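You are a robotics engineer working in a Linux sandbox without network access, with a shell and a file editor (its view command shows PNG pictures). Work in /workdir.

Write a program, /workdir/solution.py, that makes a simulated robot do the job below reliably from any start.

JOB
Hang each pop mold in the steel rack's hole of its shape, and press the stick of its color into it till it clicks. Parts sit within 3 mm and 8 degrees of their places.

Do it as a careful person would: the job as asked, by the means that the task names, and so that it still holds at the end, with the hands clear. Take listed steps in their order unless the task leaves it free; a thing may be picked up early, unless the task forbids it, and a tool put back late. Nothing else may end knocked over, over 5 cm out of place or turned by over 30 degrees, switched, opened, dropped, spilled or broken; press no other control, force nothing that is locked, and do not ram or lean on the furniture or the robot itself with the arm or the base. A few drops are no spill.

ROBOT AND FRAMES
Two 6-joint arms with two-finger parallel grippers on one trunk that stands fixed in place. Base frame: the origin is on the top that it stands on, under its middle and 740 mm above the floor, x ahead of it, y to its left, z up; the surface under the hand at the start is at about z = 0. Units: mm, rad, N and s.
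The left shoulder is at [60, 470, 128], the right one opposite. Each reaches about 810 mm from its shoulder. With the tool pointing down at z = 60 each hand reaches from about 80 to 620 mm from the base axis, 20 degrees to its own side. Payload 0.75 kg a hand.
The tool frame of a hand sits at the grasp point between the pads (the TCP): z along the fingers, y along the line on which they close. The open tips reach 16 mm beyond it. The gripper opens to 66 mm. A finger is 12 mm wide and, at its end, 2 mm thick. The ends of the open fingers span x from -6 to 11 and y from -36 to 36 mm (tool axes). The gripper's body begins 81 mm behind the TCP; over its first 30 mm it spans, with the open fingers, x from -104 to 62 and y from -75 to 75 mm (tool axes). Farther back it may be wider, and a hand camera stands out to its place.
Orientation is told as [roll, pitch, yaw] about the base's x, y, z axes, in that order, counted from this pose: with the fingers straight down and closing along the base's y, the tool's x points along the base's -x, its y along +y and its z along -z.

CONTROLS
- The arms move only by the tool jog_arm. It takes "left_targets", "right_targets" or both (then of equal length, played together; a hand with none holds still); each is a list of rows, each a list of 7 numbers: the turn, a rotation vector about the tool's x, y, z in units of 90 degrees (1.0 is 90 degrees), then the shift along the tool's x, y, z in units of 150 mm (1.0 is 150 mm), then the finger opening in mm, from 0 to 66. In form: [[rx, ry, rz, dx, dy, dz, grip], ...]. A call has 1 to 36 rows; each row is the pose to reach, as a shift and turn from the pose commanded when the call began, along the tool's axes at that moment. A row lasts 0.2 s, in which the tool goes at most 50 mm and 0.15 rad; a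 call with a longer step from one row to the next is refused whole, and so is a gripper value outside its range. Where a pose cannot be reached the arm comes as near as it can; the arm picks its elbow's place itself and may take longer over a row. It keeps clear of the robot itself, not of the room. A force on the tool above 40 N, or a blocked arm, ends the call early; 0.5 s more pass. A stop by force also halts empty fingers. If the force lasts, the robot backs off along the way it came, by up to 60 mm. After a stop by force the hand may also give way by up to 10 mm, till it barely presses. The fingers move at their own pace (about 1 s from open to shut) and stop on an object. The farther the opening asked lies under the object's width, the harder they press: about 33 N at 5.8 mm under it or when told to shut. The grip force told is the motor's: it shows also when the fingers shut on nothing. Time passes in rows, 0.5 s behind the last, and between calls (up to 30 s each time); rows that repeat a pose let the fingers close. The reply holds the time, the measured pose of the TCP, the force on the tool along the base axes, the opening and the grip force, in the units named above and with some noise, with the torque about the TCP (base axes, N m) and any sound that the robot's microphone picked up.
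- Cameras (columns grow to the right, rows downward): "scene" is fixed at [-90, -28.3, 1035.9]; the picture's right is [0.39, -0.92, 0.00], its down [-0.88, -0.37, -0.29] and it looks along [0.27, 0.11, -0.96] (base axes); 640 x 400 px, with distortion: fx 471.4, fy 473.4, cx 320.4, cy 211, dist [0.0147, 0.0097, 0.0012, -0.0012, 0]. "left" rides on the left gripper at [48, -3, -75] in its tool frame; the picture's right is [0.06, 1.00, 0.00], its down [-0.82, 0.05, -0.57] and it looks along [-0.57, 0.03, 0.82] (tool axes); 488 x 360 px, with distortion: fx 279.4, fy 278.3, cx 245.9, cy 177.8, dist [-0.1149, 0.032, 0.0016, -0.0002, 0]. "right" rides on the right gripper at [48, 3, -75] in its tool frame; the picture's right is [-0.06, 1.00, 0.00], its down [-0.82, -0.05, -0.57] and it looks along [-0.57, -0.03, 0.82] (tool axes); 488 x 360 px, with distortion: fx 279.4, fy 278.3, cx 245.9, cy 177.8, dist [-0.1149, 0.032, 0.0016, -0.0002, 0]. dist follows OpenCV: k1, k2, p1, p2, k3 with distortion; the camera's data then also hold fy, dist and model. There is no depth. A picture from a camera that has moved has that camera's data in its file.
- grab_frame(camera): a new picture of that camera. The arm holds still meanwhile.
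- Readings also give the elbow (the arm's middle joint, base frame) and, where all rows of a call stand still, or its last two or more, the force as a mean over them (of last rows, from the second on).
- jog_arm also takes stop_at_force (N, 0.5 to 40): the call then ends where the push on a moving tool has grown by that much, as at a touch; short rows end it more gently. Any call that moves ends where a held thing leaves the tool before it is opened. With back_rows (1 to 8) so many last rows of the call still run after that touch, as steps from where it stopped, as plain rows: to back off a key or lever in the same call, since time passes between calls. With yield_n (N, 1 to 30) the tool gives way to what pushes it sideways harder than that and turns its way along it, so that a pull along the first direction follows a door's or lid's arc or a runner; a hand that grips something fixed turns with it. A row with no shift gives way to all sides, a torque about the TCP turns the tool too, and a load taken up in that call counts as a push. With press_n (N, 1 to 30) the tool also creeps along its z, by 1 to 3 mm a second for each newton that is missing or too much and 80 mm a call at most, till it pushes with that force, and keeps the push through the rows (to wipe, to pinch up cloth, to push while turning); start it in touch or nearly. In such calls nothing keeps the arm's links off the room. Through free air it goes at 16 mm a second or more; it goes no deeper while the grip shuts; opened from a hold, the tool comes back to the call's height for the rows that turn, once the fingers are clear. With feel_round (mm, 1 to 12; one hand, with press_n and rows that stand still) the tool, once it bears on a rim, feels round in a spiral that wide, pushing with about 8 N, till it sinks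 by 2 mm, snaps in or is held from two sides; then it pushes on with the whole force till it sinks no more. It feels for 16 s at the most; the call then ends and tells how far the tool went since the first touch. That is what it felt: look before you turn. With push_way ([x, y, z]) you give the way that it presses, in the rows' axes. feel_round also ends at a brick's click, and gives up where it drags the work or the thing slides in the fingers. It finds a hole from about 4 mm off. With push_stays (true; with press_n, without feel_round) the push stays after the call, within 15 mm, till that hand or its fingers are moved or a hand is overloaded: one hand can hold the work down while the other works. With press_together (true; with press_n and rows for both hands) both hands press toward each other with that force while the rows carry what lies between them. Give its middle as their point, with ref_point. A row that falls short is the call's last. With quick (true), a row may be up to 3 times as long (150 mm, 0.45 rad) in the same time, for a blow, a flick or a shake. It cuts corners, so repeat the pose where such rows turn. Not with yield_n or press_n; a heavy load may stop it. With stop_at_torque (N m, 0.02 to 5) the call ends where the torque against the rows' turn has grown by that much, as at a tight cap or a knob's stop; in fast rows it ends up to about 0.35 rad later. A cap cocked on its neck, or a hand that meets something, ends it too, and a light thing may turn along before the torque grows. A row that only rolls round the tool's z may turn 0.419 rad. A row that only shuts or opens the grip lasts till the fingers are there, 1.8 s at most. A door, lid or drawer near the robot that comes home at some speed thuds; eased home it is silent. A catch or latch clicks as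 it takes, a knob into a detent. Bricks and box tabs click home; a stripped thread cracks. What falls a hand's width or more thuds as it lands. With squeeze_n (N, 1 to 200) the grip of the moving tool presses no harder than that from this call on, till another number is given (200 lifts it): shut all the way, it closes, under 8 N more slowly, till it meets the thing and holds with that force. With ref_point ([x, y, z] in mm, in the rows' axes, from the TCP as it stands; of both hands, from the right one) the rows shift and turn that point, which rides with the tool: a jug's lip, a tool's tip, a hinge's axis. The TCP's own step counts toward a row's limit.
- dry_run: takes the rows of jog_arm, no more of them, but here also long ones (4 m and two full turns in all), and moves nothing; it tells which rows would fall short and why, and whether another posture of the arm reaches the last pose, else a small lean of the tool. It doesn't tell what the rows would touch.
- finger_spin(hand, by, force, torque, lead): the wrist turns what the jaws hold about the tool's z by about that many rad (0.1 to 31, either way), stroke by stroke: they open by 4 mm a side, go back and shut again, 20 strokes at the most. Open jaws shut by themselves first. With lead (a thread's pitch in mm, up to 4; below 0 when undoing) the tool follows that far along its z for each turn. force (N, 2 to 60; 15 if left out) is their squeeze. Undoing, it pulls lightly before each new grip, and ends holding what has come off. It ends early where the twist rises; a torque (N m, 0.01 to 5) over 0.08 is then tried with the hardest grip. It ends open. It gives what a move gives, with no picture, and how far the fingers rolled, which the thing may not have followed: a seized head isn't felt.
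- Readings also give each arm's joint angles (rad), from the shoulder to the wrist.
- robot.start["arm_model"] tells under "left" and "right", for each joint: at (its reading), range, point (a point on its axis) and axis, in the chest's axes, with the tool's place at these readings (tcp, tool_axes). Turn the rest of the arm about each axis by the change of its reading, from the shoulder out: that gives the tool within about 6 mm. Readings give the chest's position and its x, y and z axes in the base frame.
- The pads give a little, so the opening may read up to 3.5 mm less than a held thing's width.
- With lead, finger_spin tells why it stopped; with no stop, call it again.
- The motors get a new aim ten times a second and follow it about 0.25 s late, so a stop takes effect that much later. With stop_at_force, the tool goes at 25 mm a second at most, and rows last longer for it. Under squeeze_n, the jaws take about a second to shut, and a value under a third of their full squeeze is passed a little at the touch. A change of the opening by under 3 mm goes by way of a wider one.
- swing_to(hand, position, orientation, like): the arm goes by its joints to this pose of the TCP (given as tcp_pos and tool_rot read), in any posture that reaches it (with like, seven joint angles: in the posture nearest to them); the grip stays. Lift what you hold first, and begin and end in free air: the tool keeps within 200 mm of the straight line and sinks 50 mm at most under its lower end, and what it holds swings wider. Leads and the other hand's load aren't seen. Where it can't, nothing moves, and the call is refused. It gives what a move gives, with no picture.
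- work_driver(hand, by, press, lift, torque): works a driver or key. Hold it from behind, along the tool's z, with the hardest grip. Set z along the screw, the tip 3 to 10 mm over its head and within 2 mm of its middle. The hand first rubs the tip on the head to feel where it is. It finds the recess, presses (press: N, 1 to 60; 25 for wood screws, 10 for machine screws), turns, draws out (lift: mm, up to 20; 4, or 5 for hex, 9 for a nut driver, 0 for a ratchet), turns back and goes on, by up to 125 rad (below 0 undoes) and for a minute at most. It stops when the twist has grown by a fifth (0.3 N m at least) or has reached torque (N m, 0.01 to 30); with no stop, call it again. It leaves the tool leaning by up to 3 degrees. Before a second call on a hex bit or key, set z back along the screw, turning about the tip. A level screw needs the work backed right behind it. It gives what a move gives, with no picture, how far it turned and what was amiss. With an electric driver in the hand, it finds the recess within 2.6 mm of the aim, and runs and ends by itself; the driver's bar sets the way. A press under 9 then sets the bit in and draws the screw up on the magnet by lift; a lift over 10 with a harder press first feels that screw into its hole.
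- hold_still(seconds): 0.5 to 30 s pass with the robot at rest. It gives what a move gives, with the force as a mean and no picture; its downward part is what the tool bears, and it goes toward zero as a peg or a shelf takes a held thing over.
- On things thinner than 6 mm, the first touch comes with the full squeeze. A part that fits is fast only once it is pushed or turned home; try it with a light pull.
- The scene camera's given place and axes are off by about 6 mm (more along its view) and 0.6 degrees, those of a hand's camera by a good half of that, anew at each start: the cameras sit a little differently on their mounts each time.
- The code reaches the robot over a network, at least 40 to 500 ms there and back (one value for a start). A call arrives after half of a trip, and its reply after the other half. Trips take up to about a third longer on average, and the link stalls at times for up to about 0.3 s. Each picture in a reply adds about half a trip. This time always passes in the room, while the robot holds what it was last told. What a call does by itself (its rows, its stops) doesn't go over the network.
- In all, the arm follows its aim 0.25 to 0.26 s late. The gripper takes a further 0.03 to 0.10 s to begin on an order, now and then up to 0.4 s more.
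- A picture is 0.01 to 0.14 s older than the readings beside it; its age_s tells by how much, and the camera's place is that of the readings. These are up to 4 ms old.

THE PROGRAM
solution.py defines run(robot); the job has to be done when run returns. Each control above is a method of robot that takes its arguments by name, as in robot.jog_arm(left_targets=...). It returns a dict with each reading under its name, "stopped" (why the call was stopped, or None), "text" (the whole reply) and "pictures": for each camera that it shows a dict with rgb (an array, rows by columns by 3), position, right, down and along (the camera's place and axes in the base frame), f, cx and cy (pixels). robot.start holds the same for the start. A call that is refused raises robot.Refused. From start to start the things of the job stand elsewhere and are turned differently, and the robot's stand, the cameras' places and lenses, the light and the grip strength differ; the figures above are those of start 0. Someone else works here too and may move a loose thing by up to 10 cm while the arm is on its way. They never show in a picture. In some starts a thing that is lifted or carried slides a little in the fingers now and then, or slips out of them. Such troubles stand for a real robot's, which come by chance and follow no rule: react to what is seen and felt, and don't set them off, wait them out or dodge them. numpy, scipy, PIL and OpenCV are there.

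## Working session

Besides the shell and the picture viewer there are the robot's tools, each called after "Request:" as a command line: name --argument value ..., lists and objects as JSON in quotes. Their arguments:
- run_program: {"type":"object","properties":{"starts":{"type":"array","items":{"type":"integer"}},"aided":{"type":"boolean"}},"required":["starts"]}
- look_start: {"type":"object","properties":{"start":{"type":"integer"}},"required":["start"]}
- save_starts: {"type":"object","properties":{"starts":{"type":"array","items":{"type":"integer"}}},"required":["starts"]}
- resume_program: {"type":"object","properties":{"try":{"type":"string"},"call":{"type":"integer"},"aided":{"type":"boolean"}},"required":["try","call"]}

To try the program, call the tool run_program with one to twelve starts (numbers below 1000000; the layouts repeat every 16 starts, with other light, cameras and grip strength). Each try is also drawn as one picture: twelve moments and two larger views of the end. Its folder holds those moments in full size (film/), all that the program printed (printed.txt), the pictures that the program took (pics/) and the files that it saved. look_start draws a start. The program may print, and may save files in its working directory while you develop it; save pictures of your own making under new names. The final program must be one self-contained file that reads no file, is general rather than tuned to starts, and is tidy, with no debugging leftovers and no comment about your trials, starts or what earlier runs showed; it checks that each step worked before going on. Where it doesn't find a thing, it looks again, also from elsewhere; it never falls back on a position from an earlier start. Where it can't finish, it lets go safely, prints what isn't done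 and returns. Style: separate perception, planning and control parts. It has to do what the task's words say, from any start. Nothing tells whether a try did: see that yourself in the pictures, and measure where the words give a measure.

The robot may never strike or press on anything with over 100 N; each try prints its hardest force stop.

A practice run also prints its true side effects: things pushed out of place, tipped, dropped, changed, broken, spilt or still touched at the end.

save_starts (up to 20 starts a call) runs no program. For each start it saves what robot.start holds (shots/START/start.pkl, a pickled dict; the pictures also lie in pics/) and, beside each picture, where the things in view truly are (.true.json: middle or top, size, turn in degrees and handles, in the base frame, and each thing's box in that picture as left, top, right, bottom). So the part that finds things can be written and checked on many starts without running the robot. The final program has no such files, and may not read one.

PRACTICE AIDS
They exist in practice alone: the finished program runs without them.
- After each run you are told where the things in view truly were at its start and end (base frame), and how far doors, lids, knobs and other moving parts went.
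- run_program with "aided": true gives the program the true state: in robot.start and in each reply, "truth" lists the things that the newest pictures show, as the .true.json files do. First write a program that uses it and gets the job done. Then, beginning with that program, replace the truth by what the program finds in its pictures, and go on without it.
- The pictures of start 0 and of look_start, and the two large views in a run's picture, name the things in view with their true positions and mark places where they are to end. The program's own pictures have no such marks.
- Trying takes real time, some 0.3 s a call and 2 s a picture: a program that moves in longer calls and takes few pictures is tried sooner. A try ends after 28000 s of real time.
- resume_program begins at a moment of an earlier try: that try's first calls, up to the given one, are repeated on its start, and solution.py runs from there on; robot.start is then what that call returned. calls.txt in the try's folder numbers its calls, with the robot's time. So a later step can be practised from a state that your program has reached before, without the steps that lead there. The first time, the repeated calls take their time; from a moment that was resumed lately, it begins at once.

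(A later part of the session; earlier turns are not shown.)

```bash
cd /workdir; cat src/f_*.py src/h_*.py
```

```text
# =====================================================================================
# Perception: what is known of the room
# =====================================================================================

@dataclass
class Hold:
    """A part in a hand, and the tool's pose in the part's frame."""
    hand: str
    part: object
    grasp: np.ndarray
    width: float
    refusals: int = 0        # how often it did not go down into its place


class World:
    """Where each thing was last seen."""

    MOVED_AT_MOST = 150.0

    def __init__(self):
        self.furniture = {}          # name -> pose
        self.poses = {}              # part -> pose; none for a part that is held or lost
        self.measured = set()        # parts whose pose comes from a close look
        self.placed = set()          # parts that were seen to be home
        self.dead_ends = []          # (part, spot) where a close look did not find it
        self.hold = None
        self.wall = 580.0            # on the left: right by the arm's foot, unless the table is seen to go on

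    def home(self, part):
        """Where a part belongs."""
        seat = self.furniture["rack"] @ hole(part.colour) @ shift(0, 0, COLLAR_DEPTH)
        mold = MOLDS[part.colour]
        if isinstance(part, Stick) and mold in self.placed:
            seat[:3, 3] = self.poses[mold][:3, 3]
        return seat

    def seated(self, part):
        """Whether a part is roughly at its home."""
        return part in self.poses and alike(self.poses[part], self.home(part), 12, 14 * DEG)

    def misfit(self, part):
        """How far a part is from home: sideways, upwards, in lean and in turn."""
        offset = inverse(self.home(part)) @ self.poses[part]
        turn = off_symmetry(heading(offset[:3, 0]), part.symmetry)
        return np.abs([np.hypot(*offset[:2, 3]), offset[2, 3], lean(offset), turn])

    def solids(self, without=()):
        """(pose, solid) of everything on the table."""
        things = [(pose, FURNITURE[name]) for name, pose in self.furniture.items() if name not in without]
        things += [(pose, part.solids) for part, pose in self.poses.items() if part not in without]
        return STAND + [(pose, solid) for pose, solids in things for solid in solids]

    def screens(self, spot, without=()):
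        """What may hide things near a spot."""
        return [(pose, solid, 1.5) for pose, solid in self.solids(without)
                if solid.distance(carry(inverse(pose), spot[None]), 0)[0] < 220]

    def forget(self, part):
        self.poses.pop(part, None)
        self.measured.discard(part)
        self.placed.discard(part)

    def note(self, part, pose, measured):
        self.poses[part] = pose
        (self.measured.add if measured else self.measured.discard)(part)
        self.wall = max(self.wall, pose[1, 3] + 90)

    def move_rack(self, pose):
        """The rack is seen at this pose; what hangs in it has gone along."""
        for part in [part for part in PARTS if self.seated(part)]:
            self.poses[part] = pose @ inverse(self.furniture["rack"]) @ self.poses[part]
        self.furniture["rack"] = pose

    def tops(self, spot):
        """Heights that a part near this spot could rest at; none where the spot is a print."""
        def local(name):
            return carry(inverse(self.furniture[name]), spot[None])[0] if name in self.furniture else np.full(3, 1e4)

        if (abs(local("leaflet")[0]) < 260 and local("leaflet")[1] > -3) or np.hypot(*local("carton")[:2]) < 130:
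            return []
        heights = [0.0]
        if (np.abs(local("block")[:2]) < (150, 110)).all() or "block" not in self.furniture:
            heights.append(BLOCK_TOP)
        if (np.abs(local("rack")[:2]) < (200, 80)).all():
            heights += [RACK_TOP, RACK_TOP + COLLAR_DEPTH]
        return heights

    def unexplained(self, view, colour, known, margin):
        """The pixels of a colour that none of the known parts, nor the held one, accounts for."""
        taken = np.zeros(view.labels.shape, np.uint8)
        for part in known:
            view.paint(taken, self.poses[part], part.solids)
        if view.load is not None:
            view.paint(taken, *view.load)
        return view.mask(colour) & (cv2.dilate(taken, np.ones((2 * margin + 1,) * 2)) == 0)

    def loose(self, colour):
        """The parts of a colour that are neither home nor in a hand."""
        return [part for part in (MOLDS[colour], STICKS[colour])
                if part not in self.placed and not (self.hold and self.hold.part is part)]

    def survey_furniture(self, view, known=()):
        """Look for the furniture in a picture from afar, except what is known; tells what it found."""
        finders = dict(rack=find_rack, block=find_block, leaflet=find_leaflet, carton=find_carton)
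        found = {name: pose for name, find in finders.items() if name not in known and (pose := find(view)) is not None}
        self.furniture.update(found)
        self.wall = max(self.wall, find_table_edge(view) or 0)
        return set(found)

    def rack_from_afar(self, view):
        """The rack's pose in a picture from afar, or None."""
        colours = [colour for colour in COLOURS if self.seated(MOLDS[colour])]
        return find_filled_rack(view, self.furniture["rack"], colours) if colours else find_rack(view)

    def survey_from_afar(self, view):
        """Give lost parts a rough pose, by their silhouettes."""
        def fresh(part, pose):
            return not any(part is missed and np.linalg.norm(pose[:2, 3] - spot[:2]) < 45
                           for missed, spot in self.dead_ends)

        def separate(choice):
            middles = [carry(pose, part.middle[None]) for _, part, pose in choice if pose is not None]
            return len(middles) < 2 or np.linalg.norm(middles[0] - middles[1]) > 45

        for colour in COLOURS:
            own = self.unexplained(view, colour, [part for part in self.poses if part.colour == colour], 5)
            options = [[(0.25, part, None)] + [(score, part, pose) for score, pose
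                                               in silhouette_guesses(view, part, own, self.tops) if fresh(part, pose)]
                       for part in self.loose(colour) if part not in self.poses]
            choices = filter(separate, itertools.product(*options))
            for _, part, pose in max(choices, key=lambda choice: sum(option[0] for option in choice)):
                if pose is not None:
                    self.note(part, pose, measured=False)

    def survey_closely(self, view):
        """Measure the loose parts that a hand's picture shows well, and tell which they are."""
        self.follow_block(view)
        seen = set()
        for colour in COLOURS:
            wanted = self.loose(colour)
            known = [part for part in self.placed if part.colour == colour]
            while wanted:
                own = self.unexplained(view, colour, known, 7)
                fits = {part: fit for part in wanted if (fit := self.measure(view, part, own))}
                if not fits:
                    break
                part = max(fits, key=lambda candidate: fits[candidate].support * fits[candidate].quality)
                self.note(part, fits[part].pose, measured=True)
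                wanted.remove(part)
                known.append(part)
                seen.add(part)
            for part in wanted:
                if part in self.poses and any(alike(self.poses[part], self.poses[other_part], 40, np.pi)
                                              for other_part in seen if other_part.colour == colour):
                    self.forget(part)
        return seen

    def measure(self, view, part, own):
        """A convincing fit of a part to the unexplained pixels of its colour, or None."""
        last = self.poses[part] if part in self.measured else None

        def tops(spot):
            in_range = last is None or np.linalg.norm(spot[:2] - last[:2, 3]) < self.MOVED_AT_MOST
            return self.tops(spot) if in_range and np.linalg.norm(spot - view.pose[:3, 3]) < 420 else []

        def convincing(fit, quality):
            return fit is not None and fit.quality > quality and fit.share > 0.45

        if own.sum() < 300:
            return None
        if last is not None:
            fit = track_part(view, part, last, self.screens(last[:3, 3], [part]))
            if convincing(fit, 0.66):
                return fit
        guesses = [pose for score, pose in silhouette_guesses(view, part, own, tops)[:4] if score > 0.2]
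        if not guesses:
            return None
        rough = [other_part for other_part in PARTS if other_part not in self.measured]
        fit = refine_guesses(view, part, guesses, self.screens(guesses[0][:3, 3], [part, *rough]))
        return fit if convincing(fit, 0.48) and (isinstance(part, Mold) or self.could_stand(fit.pose)) else None

    def could_stand(self, pose):
        """A stick is upright only where something holds it up."""
        return lean(pose) > 30 * DEG or any(abs(pose[2, 3] - PLUG_DEPTH / 2 - top) < 9
                                            for top in self.tops(pose[:3, 3]) if top)

    def follow_block(self, view):
        if "block" in self.furniture:
            block = self.furniture["block"]
            fit = fit_plate(view, BLOCK_EDGES, block, near(block, (0.5 * DEG, 0.5 * DEG, 3 * DEG), (12, 12, 1)),
                            (18, 12, 8, 5, 3, 2), self.screens(block[:3, 3], ["block"]))
            if fit.support > 35 and fit.quality > 0.6:
                self.furniture["block"] = levelled(fit.pose, BLOCK_TOP)

    def sight_hole(self, view, colour):
        """Measure the rack in a close look at one of its holes; tells whether that hole is there, and open."""
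        rack = self.furniture["rack"]
        screens = self.screens(rack[:3, 3], ["rack"])
        fit = fit_plate(view, RACK_EDGES, rack, near(rack, 0.4 * DEG, (2, 2, 1)), (6, 4, 3, 2, 2), screens)
        if fit.quality < 0.7:
            fits = [fit_plate(view, RACK_EDGES, start, near(start, (0.4 * DEG, 0.4 * DEG, 2 * DEG), (6, 6, 1)),
                              (10, 6, 4, 3, 2, 2), screens) for start in scattered(rack)]
            fit = max([fit, *fits], key=lambda trial: trial.support)
        rim = fit_plate(view, HOLE_EDGES[colour], fit.pose, near(fit.pose, 0.05 * DEG, 0.3), (2,), screens)
        if min(fit.quality, rim.quality) < 0.5 or fit.support < 22:
            return False
        self.move_rack(levelled(fit.pose, fit.pose[2, 3]))
        return True

    def sight_seated(self, view, part):
        """Measure a part that should be at its home; tells whether it is about there."""
        pose = self.poses[part]
        screens = self.screens(pose[:3, 3], [part, MOLDS[part.colour]])
        fit = track_part(view, part.at_home, pose, screens)
        if fit.quality < 0.65:
            anew = refine_guesses(view, part.at_home, scattered(pose), screens)
            fit = max(fit, anew, key=lambda trial: trial.support)
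        if fit.quality < 0.52 or not alike(fit.pose, pose, 16, 16 * DEG) or (self.home(part) - fit.pose)[2, 3] > 8:
            return False
        drift = (fit.pose - pose)[:3, 3] * (1, 1, 0)
        if part in self.placed and np.linalg.norm(drift) > 4:
            self.move_rack(moved(self.furniture["rack"], drift))
        self.note(part, fit.pose, measured=True)
        return True


# =====================================================================================
# Control: moving the soft arms
# =====================================================================================

class Setback(Exception):
    """A step did not work out. The job looks again and tries anew."""


class Impasse(Setback):
    """A step cannot be done as things stand. The job turns to another part first."""


class Rig:
    """The robot's controls, in terms of postures.

    The joints stick until their aim is some way ahead. So each move leads every joint by that
    much, and takes the lead back once the joint is there. A joint that has moved comes to rest a
    little off at random, so fine corrections move as few joints as will do.
    """

    STICTION = np.array([4.7, 0.0, 6.5, 1.3, 1.3, 3.2]) * 1e-3
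    STICTION_PER_REACH = np.array([0, 2.2e-5, 0, 0, 0, 0])
    SCATTER = 2.5e-3
    JOINT_CHOICES = np.array(list(itertools.product((0, 1), repeat=6)))[1:]
    MARKS = np.array([[0, 0, 0], [0, 0, 60], [25, 0, 30], [-25, 0, 30]], float)
    ROWS = 25

    def __init__(self, robot):
        self.robot, self.state = robot, robot.start
        chest = np.array(self.state["chest position"], float)
        self.arms = {hand: Kinematics(self.state["arm_model"][hand], chest) for hand in HANDS}
        self.opening = {hand: OPEN for hand in HANDS}
        self.clicked = False         # whether a click was heard since this was last reset

    def read(self, hand):
        """The tool's pose as the motors tell it."""
        roll, pitch, yaw = self.state[f"{hand}_tool_rot"]
        return shift(*self.state[f"{hand}_tcp_pos"]) @ turn_z(yaw) @ turn_y(pitch) @ turn_x(roll) @ DOWN

    def joints(self, hand):
        """The joint readings; those reckoned from the tool's pose are the finer ones."""
        coarse = np.array(self.state[f"{hand}_joint angles"])[Kinematics.JOINTS]
        fine = self.arms[hand].solve(self.read(hand))
        return fine if (np.abs(fine - coarse) < 0.05).all() else coarse

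    def gap(self, hand):
        return self.state[f"{hand}_finger_gap"]

    def listen(self, reply):
        self.clicked |= any(word in str(reply.get("heard")) for word in ("snap", "click"))
        return reply

    def picture(self, camera):
        return self.listen(self.robot.grab_frame(camera=camera))["pictures"][camera]

    def rows(self, hand, changes):
        """The robot's rows for changes of the tool's pose, with no jump where they pass a half turn."""
        steps = np.array([to_step(change) for change in changes])
        for before, turn in zip(steps[:, :3], steps[1:, :3]):
            if before @ turn < -4:
                turn *= 1 - 2 * np.pi / np.linalg.norm(turn)
        rows = np.c_[steps / np.repeat([np.pi / 2, 150], 3), np.full(len(steps), self.opening[hand])]
        return {f"{hand}_targets": rows.tolist()}

    def jog(self, hand, changes, **options):
        """Play changes of the tool's pose, each counted from where the call begins."""
        try:
            self.state = self.listen(self.robot.jog_arm(**self.rows(hand, changes), **options))
        except self.robot.Refused as refusal:
            raise Setback(f"the {hand} arm refused a move: {refusal}") from None
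        return self.state

    def allows(self, hand, postures):
        """Whether the robot lets the arm come by these postures to the last one, so near its own body."""
        way = np.vstack([np.linspace(self.joints(hand), postures[0], 16)[1:-1], postures])
        changes = inverse(self.read(hand)) @ self.arms[hand].tool(way)
        try:
            verdict = self.robot.dry_run(**self.rows(hand, changes))["text"]
        except self.robot.Refused:
            return True
        return not ("body" in verdict and f" {len(way)} (" in verdict)

    def play(self, hand, postures):
        """Go through postures, one a row."""
        arm, start = self.arms[hand], self.joints(hand)
        reach = np.linalg.norm((arm.tool(postures[-1])[:3, 3] - arm.shoulder)[:2])
        lead, aims, stiction = np.zeros(6), [], self.STICTION + self.STICTION_PER_REACH * reach
        for step, posture in zip(np.diff([start, *postures], axis=0), postures):
            lead = np.where(np.abs(step) * len(postures) > 5e-4, np.sign(step) * stiction, lead)
            aims.append(posture + lead)
        tools = arm.tool(np.array([start, *aims, aims[-1], aims[-1], postures[-1]]))
        reply = self.jog(hand, inverse(tools[0]) @ tools[1:])
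        if reply["stopped"]:
            raise Setback(f"the {hand} arm was stopped: {reply['stopped']}")
        if "leant on" in reply["text"]:
            raise Setback(f"the {hand} arm touched something")

    def marks(self, hand, q):
        """Where points round the fingertips are, scaled so that a difference's norm is a mean distance.

        Height counts half: parts are taken and put from above.
        """
        return (carry(self.arms[hand].tool(q), self.MARKS) * (0.5, 0.5, 0.25)).reshape(*q.shape[:-1], -1)

    def miss(self, hand, goal):
        return np.linalg.norm(self.marks(hand, goal) - self.marks(hand, self.joints(hand)))

    def follow(self, hand, postures):
        """Go along a path of postures that begins at the present one."""
        for first in range(1, len(postures), self.ROWS):
            stretch = postures[first:first + self.ROWS]
            drift = self.joints(hand) - postures[first - 1]
            fading = np.clip(1 - np.arange(1, len(stretch) + 1) / min(len(stretch), 5), 0, 1)
            self.play(hand, stretch + drift * fading[:, None])
            if self.miss(hand, stretch[-1]) > 30:
                raise Setback(f"the {hand} arm fell short")

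    def settle(self, hand, goal, tolerance):
        """Nudge the arm onto a nearby posture. It gives up before the nudges add up to a push."""
        nudged = 0
        for _ in range(6):
            now = self.joints(hand)
            error = self.marks(hand, goal) - self.marks(hand, now)
            if np.linalg.norm(error) < tolerance or np.linalg.norm(nudged) > 3.5:
                return
            slopes = (self.marks(hand, now + 1e-3 * np.eye(6)) - self.marks(hand, now)).T / 1e-3
            choices = slopes * self.JOINT_CHOICES[:, None]
            steps = np.linalg.pinv(choices, rcond=1e-2) @ error
            expected = ((steps @ slopes.T - error) ** 2).sum(1) + ((choices * self.SCATTER) ** 2).sum((1, 2))
            self.play(hand, np.linspace(now, now + steps[expected.argmin()], int(np.linalg.norm(error) / 10) + 2)[1:])
            nudged = nudged + slopes @ steps[expected.argmin()] - (self.marks(hand, self.joints(hand))
                                                                   - self.marks(hand, now))

    def push(self, hand, force, **options):
        """Press straight down with that force."""
        self.jog(hand, [np.eye(4)] * 7, press_n=force, push_way=(-self.read(hand)[2, :3]).tolist(), **options)

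    def grip(self, hand, opening):
        """Move the fingers and wait till they rest."""
        self.opening[hand] = float(np.clip(opening, 0, OPEN))
        for _ in range(3):
            before = self.gap(hand)
            if abs(before - self.opening[hand]) < 1.5 and opening > 0:
                break
            self.jog(hand, [np.eye(4)] * 2)
            if abs(self.gap(hand) - before) < 0.5:
                break
```

```bash
cd /workdir; sed -n 1,330p src/i_*.py
```

```text
# =====================================================================================
# Control: looking and moving with the room in mind
# =====================================================================================

def trace(*words):
    pass


class Worker:
    """Moves one arm at a time along planned paths, and takes pictures with true camera poses."""

    SWINGS = ((0, 0), (0.9, -1.0), (0.5, 0.9))      # ways to park the arms, which hide different spots

    def __init__(self, robot):
        self.rig, self.world = Rig(robot), World()
        self.lenses = {hand: View(robot.start["pictures"][hand]) for hand in HANDS}
        seats = {hand: inverse(self.rig.read(hand)) @ self.lenses[hand].told for hand in HANDS}
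        self.calibration = Calibration(self.rig.arms, seats)
        self.planner = Planner(self.calibration, self.world, self.can_reach)
        self.scene_error = np.eye(4)
        for hand, view in self.lenses.items():
            fit = fit_fingers(view, self.rig.read(hand), self.rig.gap(hand))
            if fit.quality > 0.5:
                self.calibration.add_fingers(hand, view.pose, fit)

    def tool(self, hand):
        return self.calibration.tool(hand, self.rig.joints(hand))

    def path_to(self, hand, goal):
        return self.planner.path(hand, self.rig.joints(hand), goal, self.rig.gap(hand))

    def can_reach(self, hand, postures, opening):
        """The robot judges by the fingers' present gap, so empty ones are narrowed before a no is taken."""
        allowed = self.rig.allows(hand, postures)
        if not allowed and self.world.hold is None:
            self.rig.grip(hand, opening)
            allowed = self.rig.allows(hand, postures)
            self.rig.grip(hand, OPEN)
        return allowed and self.path_to(hand, postures[0]) is not None

    def hands_for(self, spot):
        """Both hands, the one with the nearer shoulder first."""
        return sorted(HANDS, key=lambda hand: np.linalg.norm(self.rig.arms[hand].shoulder[:2] - spot[:2]))

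    def posed(self, hand, view):
        """Give a hand's picture the camera's true pose, and what screens it."""
        tool, hold = self.tool(hand), self.world.hold
        view.pose = tool @ self.calibration.seat(hand)
        view.screens = [(tool, solid, 2.0) for solid in finger_solids(self.rig.gap(hand))]
        view.load = (tool @ inverse(hold.grasp), hold.part.solids) if hold and hold.hand == hand else None
        return view

    def view(self, hand):
        return self.posed(hand, View(self.rig.picture(hand)))

    def scene_views(self):
        """Pictures of the whole table, each with the arms parked in another way."""
        for swings in self.SWINGS:
            for hand, swing in zip(HANDS, swings):
                with contextlib.suppress(Setback):
                    self.park(hand, swing)
            view = View(self.rig.picture("scene"))
            view.pose = self.scene_error @ view.told
            yield view

    def look_at(self, hand, points, slant, like=None, **options):
        """A picture of some points from a posture near `like`, or None if the hand cannot get one."""
        like = self.rig.joints(hand) if like is None else like
        goal = self.planner.look(hand, self.posed(hand, self.lenses[hand]), points, like, slant * DEG,
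                                 self.rig.gap(hand), **options)
        if goal is None or self.path_to(hand, goal) is None:
            return None
        self.travel(hand, goal)
        return self.view(hand)

    def park(self, hand, swing=0.0):
        arm = self.rig.arms[hand]
        reach = 275 if swing else 210        # drawn in and swung aside, the elbow would stand out sideways
        tool = shift(*arm.shoulder) @ turn_z(-arm.side * swing) @ shift(reach, -20 * arm.side, 190) @ DOWN
        goal = self.calibration.joints(hand, tool)
        if self.rig.miss(hand, goal) > 30:
            self.travel(hand, goal, alone=False)

    def travel(self, hand, goal, alone=True):
        """Go to a posture by a free path. The other arm is parked first."""
        if alone:
            self.park(other(hand))
        corners = self.path_to(hand, goal)
        if corners is None:
            raise Setback(f"there is no free path for the {hand} arm")
        try:
            self.rig.follow(hand, self.planner.steps(hand, corners, 30, 0.1))
        except Setback:
            self.planner.caution = min(self.planner.caution + 6, 18)
            raise

    def travel_to(self, hand, tool):
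        """Go to a true tool pose by a free path."""
        goal = self.calibration.joints(hand, tool)
        if not np.isfinite(goal).all():
            raise Setback(f"the {hand} arm does not reach so far")
        self.travel(hand, goal)
        self.rig.settle(hand, goal, 3)

    def glide(self, hand, tool):
        """Move the tool in a straight line to a true pose; gives the posture for that pose."""
        start = self.tool(hand)
        distance, angle = apart(start, tool)
        shares = np.linspace(0, 1, int(max(distance / 9, angle / 0.06)) + 2)
        q, leeway = self.planner.postures(hand, np.array([between(start, tool, share) for share in shares]))
        if leeway.min() < -0.08:
            raise Setback(f"the {hand} arm cannot go straight there")
        self.rig.follow(hand, q)
        return q[-1]

    def advance(self, hand, tool, tolerance):
        """Glide a short way and settle; tells whether nothing was in the way."""
        way = unit(tool[:3, 3] - self.tool(hand)[:3, 3])
        goal = self.glide(hand, tool)
        short = (tool - self.tool(hand))[:3, 3] @ way
        if short < 7:
            self.rig.settle(hand, goal, tolerance)
        trace("    adv", short, (self.tool(hand) - tool)[:3, 3], self.rig.miss(hand, goal))
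        return min(short, (tool - self.tool(hand))[:3, 3] @ way) < 3.5

    def withdraw(self, hand, width):
        """Open the fingers a little, draw them back, and open them wide."""
        self.rig.grip(hand, width + SPARE)
        self.glide(hand, self.tool(hand) @ shift(0, 0, -BACK_OFF))
        self.rig.grip(hand, OPEN)


# =====================================================================================
# The job: finding things
# =====================================================================================

class Finder(Worker):
    """Keeps the world up to date by taking the right pictures."""

    def get_to_know_room(self):
        """Find the furniture, calibrate on the rack, and then find the parts roughly."""
        world, found = self.world, set()
        world.survey_furniture(View(self.rig.robot.start["pictures"]["scene"]))
        for view in self.scene_views():
            found |= world.survey_furniture(view, found)
            if {"rack", "block", "leaflet"} <= found:
                break
        if "rack" not in world.furniture:
            world.furniture["rack"] = self.seek_rack()
        self.calibration.rack_stands_at(world.furniture["rack"])
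        for hand in self.hands_for(world.furniture["rack"][:3, 3]):
            self.calibrate(hand)
        self.align_scene()
        for view in self.scene_views():
            world.survey_from_afar(view)
            if len(world.poses) == len(PARTS):
                break
        trace("room", {name: pose[:2, 3] for name, pose in world.furniture.items()}, self.scene_error[:3, 3],
              {part.name: (pose[:3, 3], round(lean(pose) / DEG)) for part, pose in world.poses.items()})

    def seek_rack(self):
        for view in self.sweep(np.array([250.0, 0, 0])):
            if (pose := find_rack(view)) is not None:
                return pose
        raise Impasse("the rack was not found")

    def calibrate(self, hand):
        """Show the rack to a hand from several postures, and solve for what the readings miss."""
        calibration, taken, good, misses = self.calibration, [], 0, 0
        while good < 7 and len(taken) < 14:
            goal = self.planner.calibration_look(hand, taken, first=good < 2)
            if goal is None:
                break
            taken.append(goal)
            try:
                self.travel(hand, goal)
            except Setback:
                continue
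            view, rack = self.view(hand), calibration.rack
            fit = fit_plate(view, RACK_EDGES, rack, near(rack, 2 * DEG, 10), (8, 6, 4, 3, 2, 2))
            if good < 2 or fit.quality < 0.75:
                fit = find_rack_near(view, rack, 60 if good < 2 else 120)
            trace("cal", hand, fit.count, fit.quality, to_step(inverse(rack) @ fit.pose) / np.repeat([DEG, 1], 3))
            if fit.quality < 0.7 or fit.support < 70:
                misses += 1
                if misses % 2 == 0 and self.refind_rack():
                    calibration.rack_stands_at(self.world.furniture["rack"])
                continue
            if good and np.linalg.norm(fit.pose[:2, 3] - rack[:2, 3]) > (12 if good >= 3 else 25):
                calibration.rack_stands_at(fit.pose)
            calibration.add_rack(hand, self.rig.joints(hand), view.pose, fit)
            calibration.solve()
            self.world.furniture["rack"] = calibration.rack
            good += 1
        trace("calibrated", calibration.rack[:3, 3], calibration.errors[hand] / np.r_[[DEG] * 9, [1] * 3, [DEG] * 3, [1] * 3])
        if good < 3:
            raise Setback(f"the {hand} hand got no good look at the rack")

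    def align_scene(self):
        """Put the scene camera's pose right, by where it shows the rack."""
        rack = self.calibration.rack
        seen = next((pose for pose in map(find_rack, self.scene_views()) if pose is not None), rack)
        if np.all(np.array(apart(seen, rack)) < (35, 4 * DEG)):
            self.scene_error = rack @ inverse(seen)
        self.world.furniture["rack"] = seen
        self.world.furniture = {name: self.scene_error @ pose for name, pose in self.world.furniture.items()}

    def refind_rack(self):
        """Look for the rack from afar; tells whether it has been moved."""
        pose = next((pose for pose in map(self.world.rack_from_afar, self.scene_views()) if pose is not None), None)
        trace("refind rack", None if pose is None else apart(pose, self.world.furniture["rack"]))
        if pose is None or np.all(np.array(apart(pose, self.world.furniture["rack"])) < (6, 2.5 * DEG)):
            return False
        self.world.move_rack(pose)
        return True

    def find(self, part):
        """Measure a loose part from close by. It is sought all over the table if it is not where it was."""
        world = self.world
        last = world.poses[part][:3, 3] if part in world.poses else world.furniture["rack"][:3, 3]
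        if part in world.poses and self.examine(part):
            return
        for view in itertools.chain(self.scene_views(), self.sweep(last)):
            for _ in range(3):
                world.survey_from_afar(view)
                for twin in world.loose(part.colour):
                    if part not in world.poses and twin in world.poses and twin not in world.measured:
                        self.examine(twin)           # from afar, one may have been taken for the other
                if part in world.poses and self.examine(part):
                    return
        raise Impasse(f"the {part.name} was not found")

    def sweep(self, start):
        """Pictures from high above spots all over the table, beginning near one."""
        spots = np.array(list(itertools.product(range(-20, 520, 160), range(-450, 451, 180), [20.0])))
        for spot in sorted(spots, key=lambda spot: np.linalg.norm(spot - start)):
            for hand in self.hands_for(spot):
                view = self.look_at(hand, ring(ellipse(60, corners=8), 0) + spot, 10, distances=(260, 320))
                if view is not None:
                    yield view
                    break

    def examine(self, part):
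        """Look closely where a part is thought to be; tells whether it was seen, there or nearby."""
        world, pose = self.world, self.world.poses[part]
        upright_stick = isinstance(part, Stick) and lean(pose) < 30 * DEG
        for hand, slant in itertools.product(self.hands_for(pose[:3, 3]), (35 if upright_stick else 5, 25)):
            view = self.look_at(hand, carry(pose, part.hull), slant, without=[part])
            if view is not None:
                if part in world.survey_closely(view):
                    trace("found", part.name, hand, world.poses[part][:3, 3], round(lean(world.poses[part]) / DEG))
                    return True
                if part not in world.poses or not world.unexplained(view, part.colour, [], 0).any():
                    break
        trace("not found", part.name, pose[:3, 3])
        world.dead_ends.append((part, pose[:3, 3]))
        world.forget(part)
        return False

    def inspect(self, part, hands):
        """Look closely at a part that should be home; tells whether it is about there."""
        for _ in range(2):
            for hand, slant in itertools.product(hands, (15, 30) if isinstance(part, Mold) else (42, 28)):
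                view = self.look_at(hand, carry(self.world.poses[part], part.crown), slant, without=[part])
                if view is not None and self.world.sight_seated(view, part):
                    trace("seated", part.name, hand, self.world.misfit(part) / (1, 1, DEG, DEG))
                    return True
            trace("not seated", part.name)
            if not self.refind_rack():
                break
        return False

    def sight_home(self, part, hand, hover):
        """With a part in hand, measure its hole or its mold from near the pose that the hand will hover at."""
        world, mold = self.world, MOLDS[part.colour]
        options = dict(like=self.calibration.joints(hand, hover), turn=moved(hover, -hover[:3, 3]))
        for slant in (15, 32):
            before = world.home(part)
            if part is mold:
                points = carry(world.furniture["rack"], HOLE_EDGES[part.colour].points)
                view = self.look_at(hand, points, slant, without=["rack"], **options)
                seen = view is not None and world.sight_hole(view, part.colour)
            else:
                view = self.look_at(hand, carry(world.poses[mold], mold.crown), slant, without=[mold], **options)
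                seen = view is not None and world.sight_seated(view, mold)
            trace("  home seen", seen, (world.home(part) - before)[:3, 3])
            if seen:
                return
        self.refind_rack()
        raise Setback(f"the place for the {part.name} is not where it was")


# =====================================================================================
# The job: bringing the parts home
# =====================================================================================

class Job(Finder):
    """Molds first, in the leaflet's order, then the sticks."""

    ROUNDS, TRIES = 3, 10
    SEEN_WITHIN = {Mold: (6, 3, 5 * DEG, 8 * DEG), Stick: (8, 7, 8 * DEG, np.pi)}      # see World.misfit
    MISHAPS = (Setback, ValueError, cv2.error)

    def __init__(self, robot):
        super().__init__(robot)
        self.clicked = set()         # sticks that were heard to click
        self.hands = {}              # part -> both hands, the one that put it home first
        self.reasons = {}            # part -> what last went wrong with it

    def do(self):
        world = self.world
        self.get_to_know_room()
        for _ in range(self.ROUNDS):
            for part in [*MOLDS.values(), *PARTS]:
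                if part not in world.placed and (isinstance(part, Mold) or MOLDS[part.colour] in world.placed):
                    self.bring_home(part)
            for colour in COLOURS:
                top = STICKS[colour] if world.seated(STICKS[colour]) else MOLDS[colour]
                if top in world.placed and not self.attempt(top, self.confirm, top):
                    world.placed.discard(top)
            if len(world.placed) == len(PARTS):
                break
            world.dead_ends.clear()

    def attempt(self, part, step, *arguments):
        """Do a step and give what it gives; if it goes wrong, note why and give None."""
        try:
            return step(*arguments)
```

```bash
cd /workdir; sed -n 331,620p src/i_*.py
```

```text
        except self.MISHAPS as mishap:
            trace("SETBACK", part and part.name, repr(mishap))
            self.reasons[part] = mishap
            return None

    def bring_home(self, part):
        """Take and put a part until it is seen to be home, or there is no way on."""
        shunned, self.rig.clicked, self.planner.caution = [], False, 0
        for _ in range(self.TRIES):
            done = self.attempt(part, self.next_move, part, shunned)
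            if done:
                self.world.placed.add(part)
                return
            if done is None:
                self.attempt(None, self.recover)
            if isinstance(part, Stick) and self.rig.clicked:
                self.clicked.add(part)
            if done is None and isinstance(self.reasons[part], Impasse):
                break
        self.free_hands()

    def next_move(self, part, shunned):
        """Tells whether a part is home; if it is not, moves it one leg nearer."""
        world = self.world
        if world.hold is None:
            in_rack = world.seated(part) and self.inspect(part, self.hands_to_see(part))
            if in_rack and self.is_home(part):
                return True
            if part in self.clicked:
                raise Impasse(f"the {part.name} has clicked, but was not seen in its place")
            if not in_rack:
                self.find(part)
                if self.is_home(part):
                    return True
            self.pick(part, shunned)
        if world.hold is not None:
            self.put(shunned)
        return False

    def hands_to_see(self, part):
        return self.hands.get(part) or self.hands_for(self.world.home(part)[:3, 3])

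    def is_home(self, part):
        """A mold is home if it is seen to be. A stick must also have clicked, which tells more than a picture can."""
        return self.fits(part) and (isinstance(part, Mold) or part in self.clicked)

    def fits(self, part):
        return (self.world.misfit(part) < self.SEEN_WITHIN[type(part)]).all()

    def confirm(self, part):
        return self.inspect(part, self.hands_to_see(part)) and self.is_home(part)

    # ---------------------------------------------------------------------------------
    # Taking

    def pick(self, part, shunned):
        """Grasp a part and lift it. A stick that already sits in its mold is pressed instead."""
        world, rig = self.world, self.rig
        leg = self.planner.route(part, shunned)
        if leg is None:
            raise Impasse(f"there is no way to take the {part.name}")
        hand, tool = leg.hand, leg.start @ leg.grasp
        trace("pick", part.name, hand, "slant", round(180 - lean(tool) / DEG), "tilt", round(180 - lean(leg.grasp) / DEG),
              leg.width, "to", leg.place[:3, 3], round(lean(leg.place) / DEG), leg.home)
        shunned.append((hand, tool))
        self.travel_to(hand, tool @ shift(0, 0, -BACK_OFF))
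        self.last_look(hand, part)
        tool = moved(tool, (world.poses[part] - leg.start)[:3, 3])
        rig.grip(hand, leg.width + SPARE)
        try:
            self.reach_round(hand, part, tool)
            hold = self.close_on(leg, part)
        except Setback:
            self.withdraw(hand, leg.width)
            raise
        in_mold = isinstance(part, Stick) and leg.home and self.fits(part)
        world.forget(part)
        world.hold = hold
        if in_mold:
            place = moved(leg.place, (tool @ inverse(leg.grasp) - leg.place)[:3, 3])
            self.glide(hand, place @ hold.grasp)
            self.press(place)
            self.release(leg.place)
        else:
            self.glide(hand, moved(tool, (0, 0, LIFT)))
            self.check_hold()

    def last_look(self, hand, part):
        """See that a part is still in front of the fingers, and measure it from there."""
        world, view, before = self.world, self.view(hand), self.world.poses[part]
        if world.seated(part):
            world.sight_seated(view, part)
        elif part not in world.survey_closely(view) and not bears_out(view, part, before):
            raise Setback(f"the {part.name} is not where it was")
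        if part not in world.poses or not alike(before, world.poses[part], 7, 12 * DEG):
            raise Setback(f"the {part.name} has moved")
        trace("  last look", to_step(inverse(before) @ world.poses[part]) / np.repeat([DEG, 1], 3))

    def reach_round(self, hand, part, tool):
        """Bring the open fingers round a part, with one more look just before."""
        self.rig.settle(hand, self.glide(hand, tool @ shift(0, 0, -26)), 1.5)
        pose = self.world.poses[part]
        if not bears_out(self.view(hand), part, pose, self.world.screens(pose[:3, 3], [part])):
            raise Setback(f"the {part.name} is no longer in front of the fingers")
        if not (self.advance(hand, tool @ shift(0, 0, -12), 1.6) and self.advance(hand, tool, 1.0)):
            raise Setback(f"the fingers did not get round the {part.name}")

    def close_on(self, leg, part):
        """Shut the fingers. Their gap tells whether they hold the part, and across which of its sides."""
        self.rig.grip(leg.hand, 0)
        trace("  gripped", self.rig.gap(leg.hand))
        sides = [(leg.width, leg.grasp)]
        for halves in (HANDLE_HALF, BLADE_HALF):
            if leg.width / 2 in halves:
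                sides.append((2 * sum(halves) - leg.width, turn_z(np.pi / 2) @ leg.grasp))
        for width, grasp in sides:
            if -4.5 < self.rig.gap(leg.hand) - width < (3 if isinstance(part, Stick) else 4):
                return Hold(leg.hand, part, grasp, width)
        raise Setback(f"the fingers did not close on the {part.name}")

    def check_hold(self):
        """Measure how the part sits in the fingers, or find that it has left them."""
        world, hold = self.world, self.world.hold
        tool, view = self.tool(hold.hand), self.view(hold.hand)
        view.load = None
        pose, empty = tool @ inverse(hold.grasp), self.rig.gap(hold.hand) < min(hold.width - 5, 6)
        grasp = None if empty else measure_grasp(view, tool, hold)
        trace("  hold", self.rig.gap(hold.hand), None if grasp is None else to_step(inverse(grasp) @ hold.grasp) / np.repeat([DEG, 1], 3))
        if grasp is not None:
            hold.grasp = grasp
        elif empty or not bears_out(view, hold.part, pose):
            if self.rig.gap(hold.hand) > 6:
                self.lay_down()
                raise Setback(f"the {hold.part.name} sat askew in the fingers")
            home = world.home(hold.part)
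            below = moved(hold.part.rests[0][1], (*pose[:2, 3], 0))
            world.note(hold.part, home if np.linalg.norm((pose - home)[:2, 3]) < 15 else below, measured=False)
            world.hold = None
            self.rig.grip(hold.hand, OPEN)
            raise Setback(f"the {hold.part.name} is not in the fingers")

    # ---------------------------------------------------------------------------------
    # Putting

    def put(self, shunned):
        """Put the held part home, or down where it can be taken in a better way."""
        world, hold = self.world, self.world.hold
        hand, part = hold.hand, hold.part
        leg = self.planner.route(part, shunned) if hold.refusals < 2 else None
        if leg is None:
            self.lay_down()
            return
        place = leg.place
        trace("put", part.name, place[:3, 3], leg.home)
        if leg.home:
            twist = inverse(world.home(part)) @ place
            self.sight_home(part, hand, moved(place @ hold.grasp, (0, 0, LIFT)))
            place = world.home(part) @ twist
        self.travel_to(hand, moved(place @ hold.grasp, (0, 0, LIFT)))
        self.check_hold()
        if not np.all(np.array(apart(leg.grasp, hold.grasp)) < (12, 10 * DEG)):
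            raise Setback(f"the {part.name} has slid in the fingers")
        if not leg.home:
            self.set_down(place)
            return
        self.hands[part] = [hand, other(hand)]
        if isinstance(part, Mold):
            self.lower(place, ((70, 0.9), (57, 1.5), (42, 1.5), (27, 1.2), (13, 1.0), (0.5, 1.0)))
        else:
            self.lower(place, ((56, 1.5), (42, 1.6), (27, 1.6), (13, 1.2), (7.5, 0.5)))
            if not self.rig.clicked:
                self.glide(hand, moved(place @ hold.grasp, (0, 0, 2)))
            self.press(place)
        self.release(place)

    def lower(self, place, stations):
        """Lower the held part to heights above a place, each within a tolerance; the first one is in free air.

        It is lifted again if it meets anything, unless it has clicked.
        """
        hold = self.world.hold
        (height, tolerance), *rest_of_way = stations
        self.rig.settle(hold.hand, self.glide(hold.hand, moved(place @ hold.grasp, (0, 0, height))), tolerance)
        for height, tolerance in rest_of_way:
            free = self.advance(hold.hand, moved(place @ hold.grasp, (0, 0, height)), tolerance)
            if self.rig.clicked:
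                return
            if not free:
                hold.refusals += 1
                self.glide(hold.hand, moved(place @ hold.grasp, (0, 0, LIFT)))
                raise Setback(f"the {hold.part.name} met something on its way down")

    def set_down(self, place):
        """Lower the held part till it touches the table, and let go."""
        hold = self.world.hold
        self.lower(place, ((48, 4), (30, 1.6)))
        for height, tolerance in ((14, 1.6), (0.5, 1.2)):
            if not self.advance(hold.hand, moved(place @ hold.grasp, (0, 0, height)), tolerance):
                self.rig.push(hold.hand, 1)
                break
        self.release(place)

    def lay_down(self):
        """Set the held part down anywhere there is room."""
        hold, place = self.world.hold, self.planner.resting_place()
        trace("lay down", hold.part.name, None if place is None else place[:3, 3])
        if place is None:
            raise Impasse(f"there is no room to set down the {hold.part.name}")
        self.travel_to(hold.hand, moved(place @ hold.grasp, (0, 0, LIFT)))
        self.set_down(place)

    def press(self, place):
        """Press the held stick into its mold, harder and harder till it clicks; then ease off."""
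        rig, hold = self.rig, self.world.hold

        def height():
            return (self.tool(hold.hand) - place @ hold.grasp)[2, 3]

        trace("  pre-press", (self.tool(hold.hand) - place @ hold.grasp)[:3, 3], rig.state[f"{hold.hand}_contact_force"])
        for force in (8, 13, 19, 26):
            on_rim = force > 8 and height() > PLUG_DEPTH - 2
            rig.push(hold.hand, force, **(dict(feel_round=4) if on_rim else {}))
            trace("  press", force, on_rim, (self.tool(hold.hand) - place @ hold.grasp)[:3, 3], rig.state[f"{hold.hand}_contact_force"], rig.state.get("heard"), rig.state["stopped"])
            if rig.clicked or height() < -6:
                break
        rig.push(hold.hand, 1)
        trace("  eased", (self.tool(hold.hand) - place @ hold.grasp)[:3, 3], rig.state[f"{hold.hand}_contact_force"])

    def release(self, place):
        hold, self.world.hold = self.world.hold, None
        self.world.note(hold.part, place, measured=True)
        self.withdraw(hold.hand, hold.width)

    # ---------------------------------------------------------------------------------
    # When something has gone wrong

    def recover(self):
        """Raise a hand that is still low, see whether it holds what it held, and open an empty one."""
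        for hand in HANDS:
            tool, hold = self.tool(hand), self.world.hold
            holding = hold is not None and hold.hand == hand
            if holding and self.rig.clicked:
                self.release(self.world.home(hold.part))
            elif holding:
                self.rig.grip(hand, 0)
                lowest = carry(tool @ inverse(hold.grasp), hold.part.hull)[:, 2].min()
                if lowest < LIFT - 15:
                    self.glide(hand, moved(tool, (0, 0, LIFT - lowest)))
                self.check_hold()
            else:
                if self.planner.clearance(hand, self.rig.joints(hand)[None], self.rig.gap(hand))[0] < 8:
                    self.glide(hand, tool @ shift(0, 0, -40))
                self.rig.grip(hand, OPEN)

    def free_hands(self):
        """Set down what is held, if anything."""
        for _ in range(3):
            if self.world.hold is not None:
                self.attempt(None, self.lay_down)
            if self.world.hold is not None:
                self.attempt(None, self.recover)

    def wind_up(self):
        """Leave the hands empty and clear of the work, and print what is not done."""
        self.free_hands()
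        for hand in HANDS:
            self.attempt(None, self.park, hand)
        for part in PARTS:
            if part not in self.world.placed:
                reason = f" ({self.reasons[part]})" if part in self.reasons else ""
                print(f"Not done: the {part.name} was not seen in its place{reason}.")


def run(robot):
    job = Job(robot)
    try:
        job.do()
    except Job.MISHAPS as mishap:
        print(f"Stopped early: {mishap}.")
    finally:
        job.wind_up()
```

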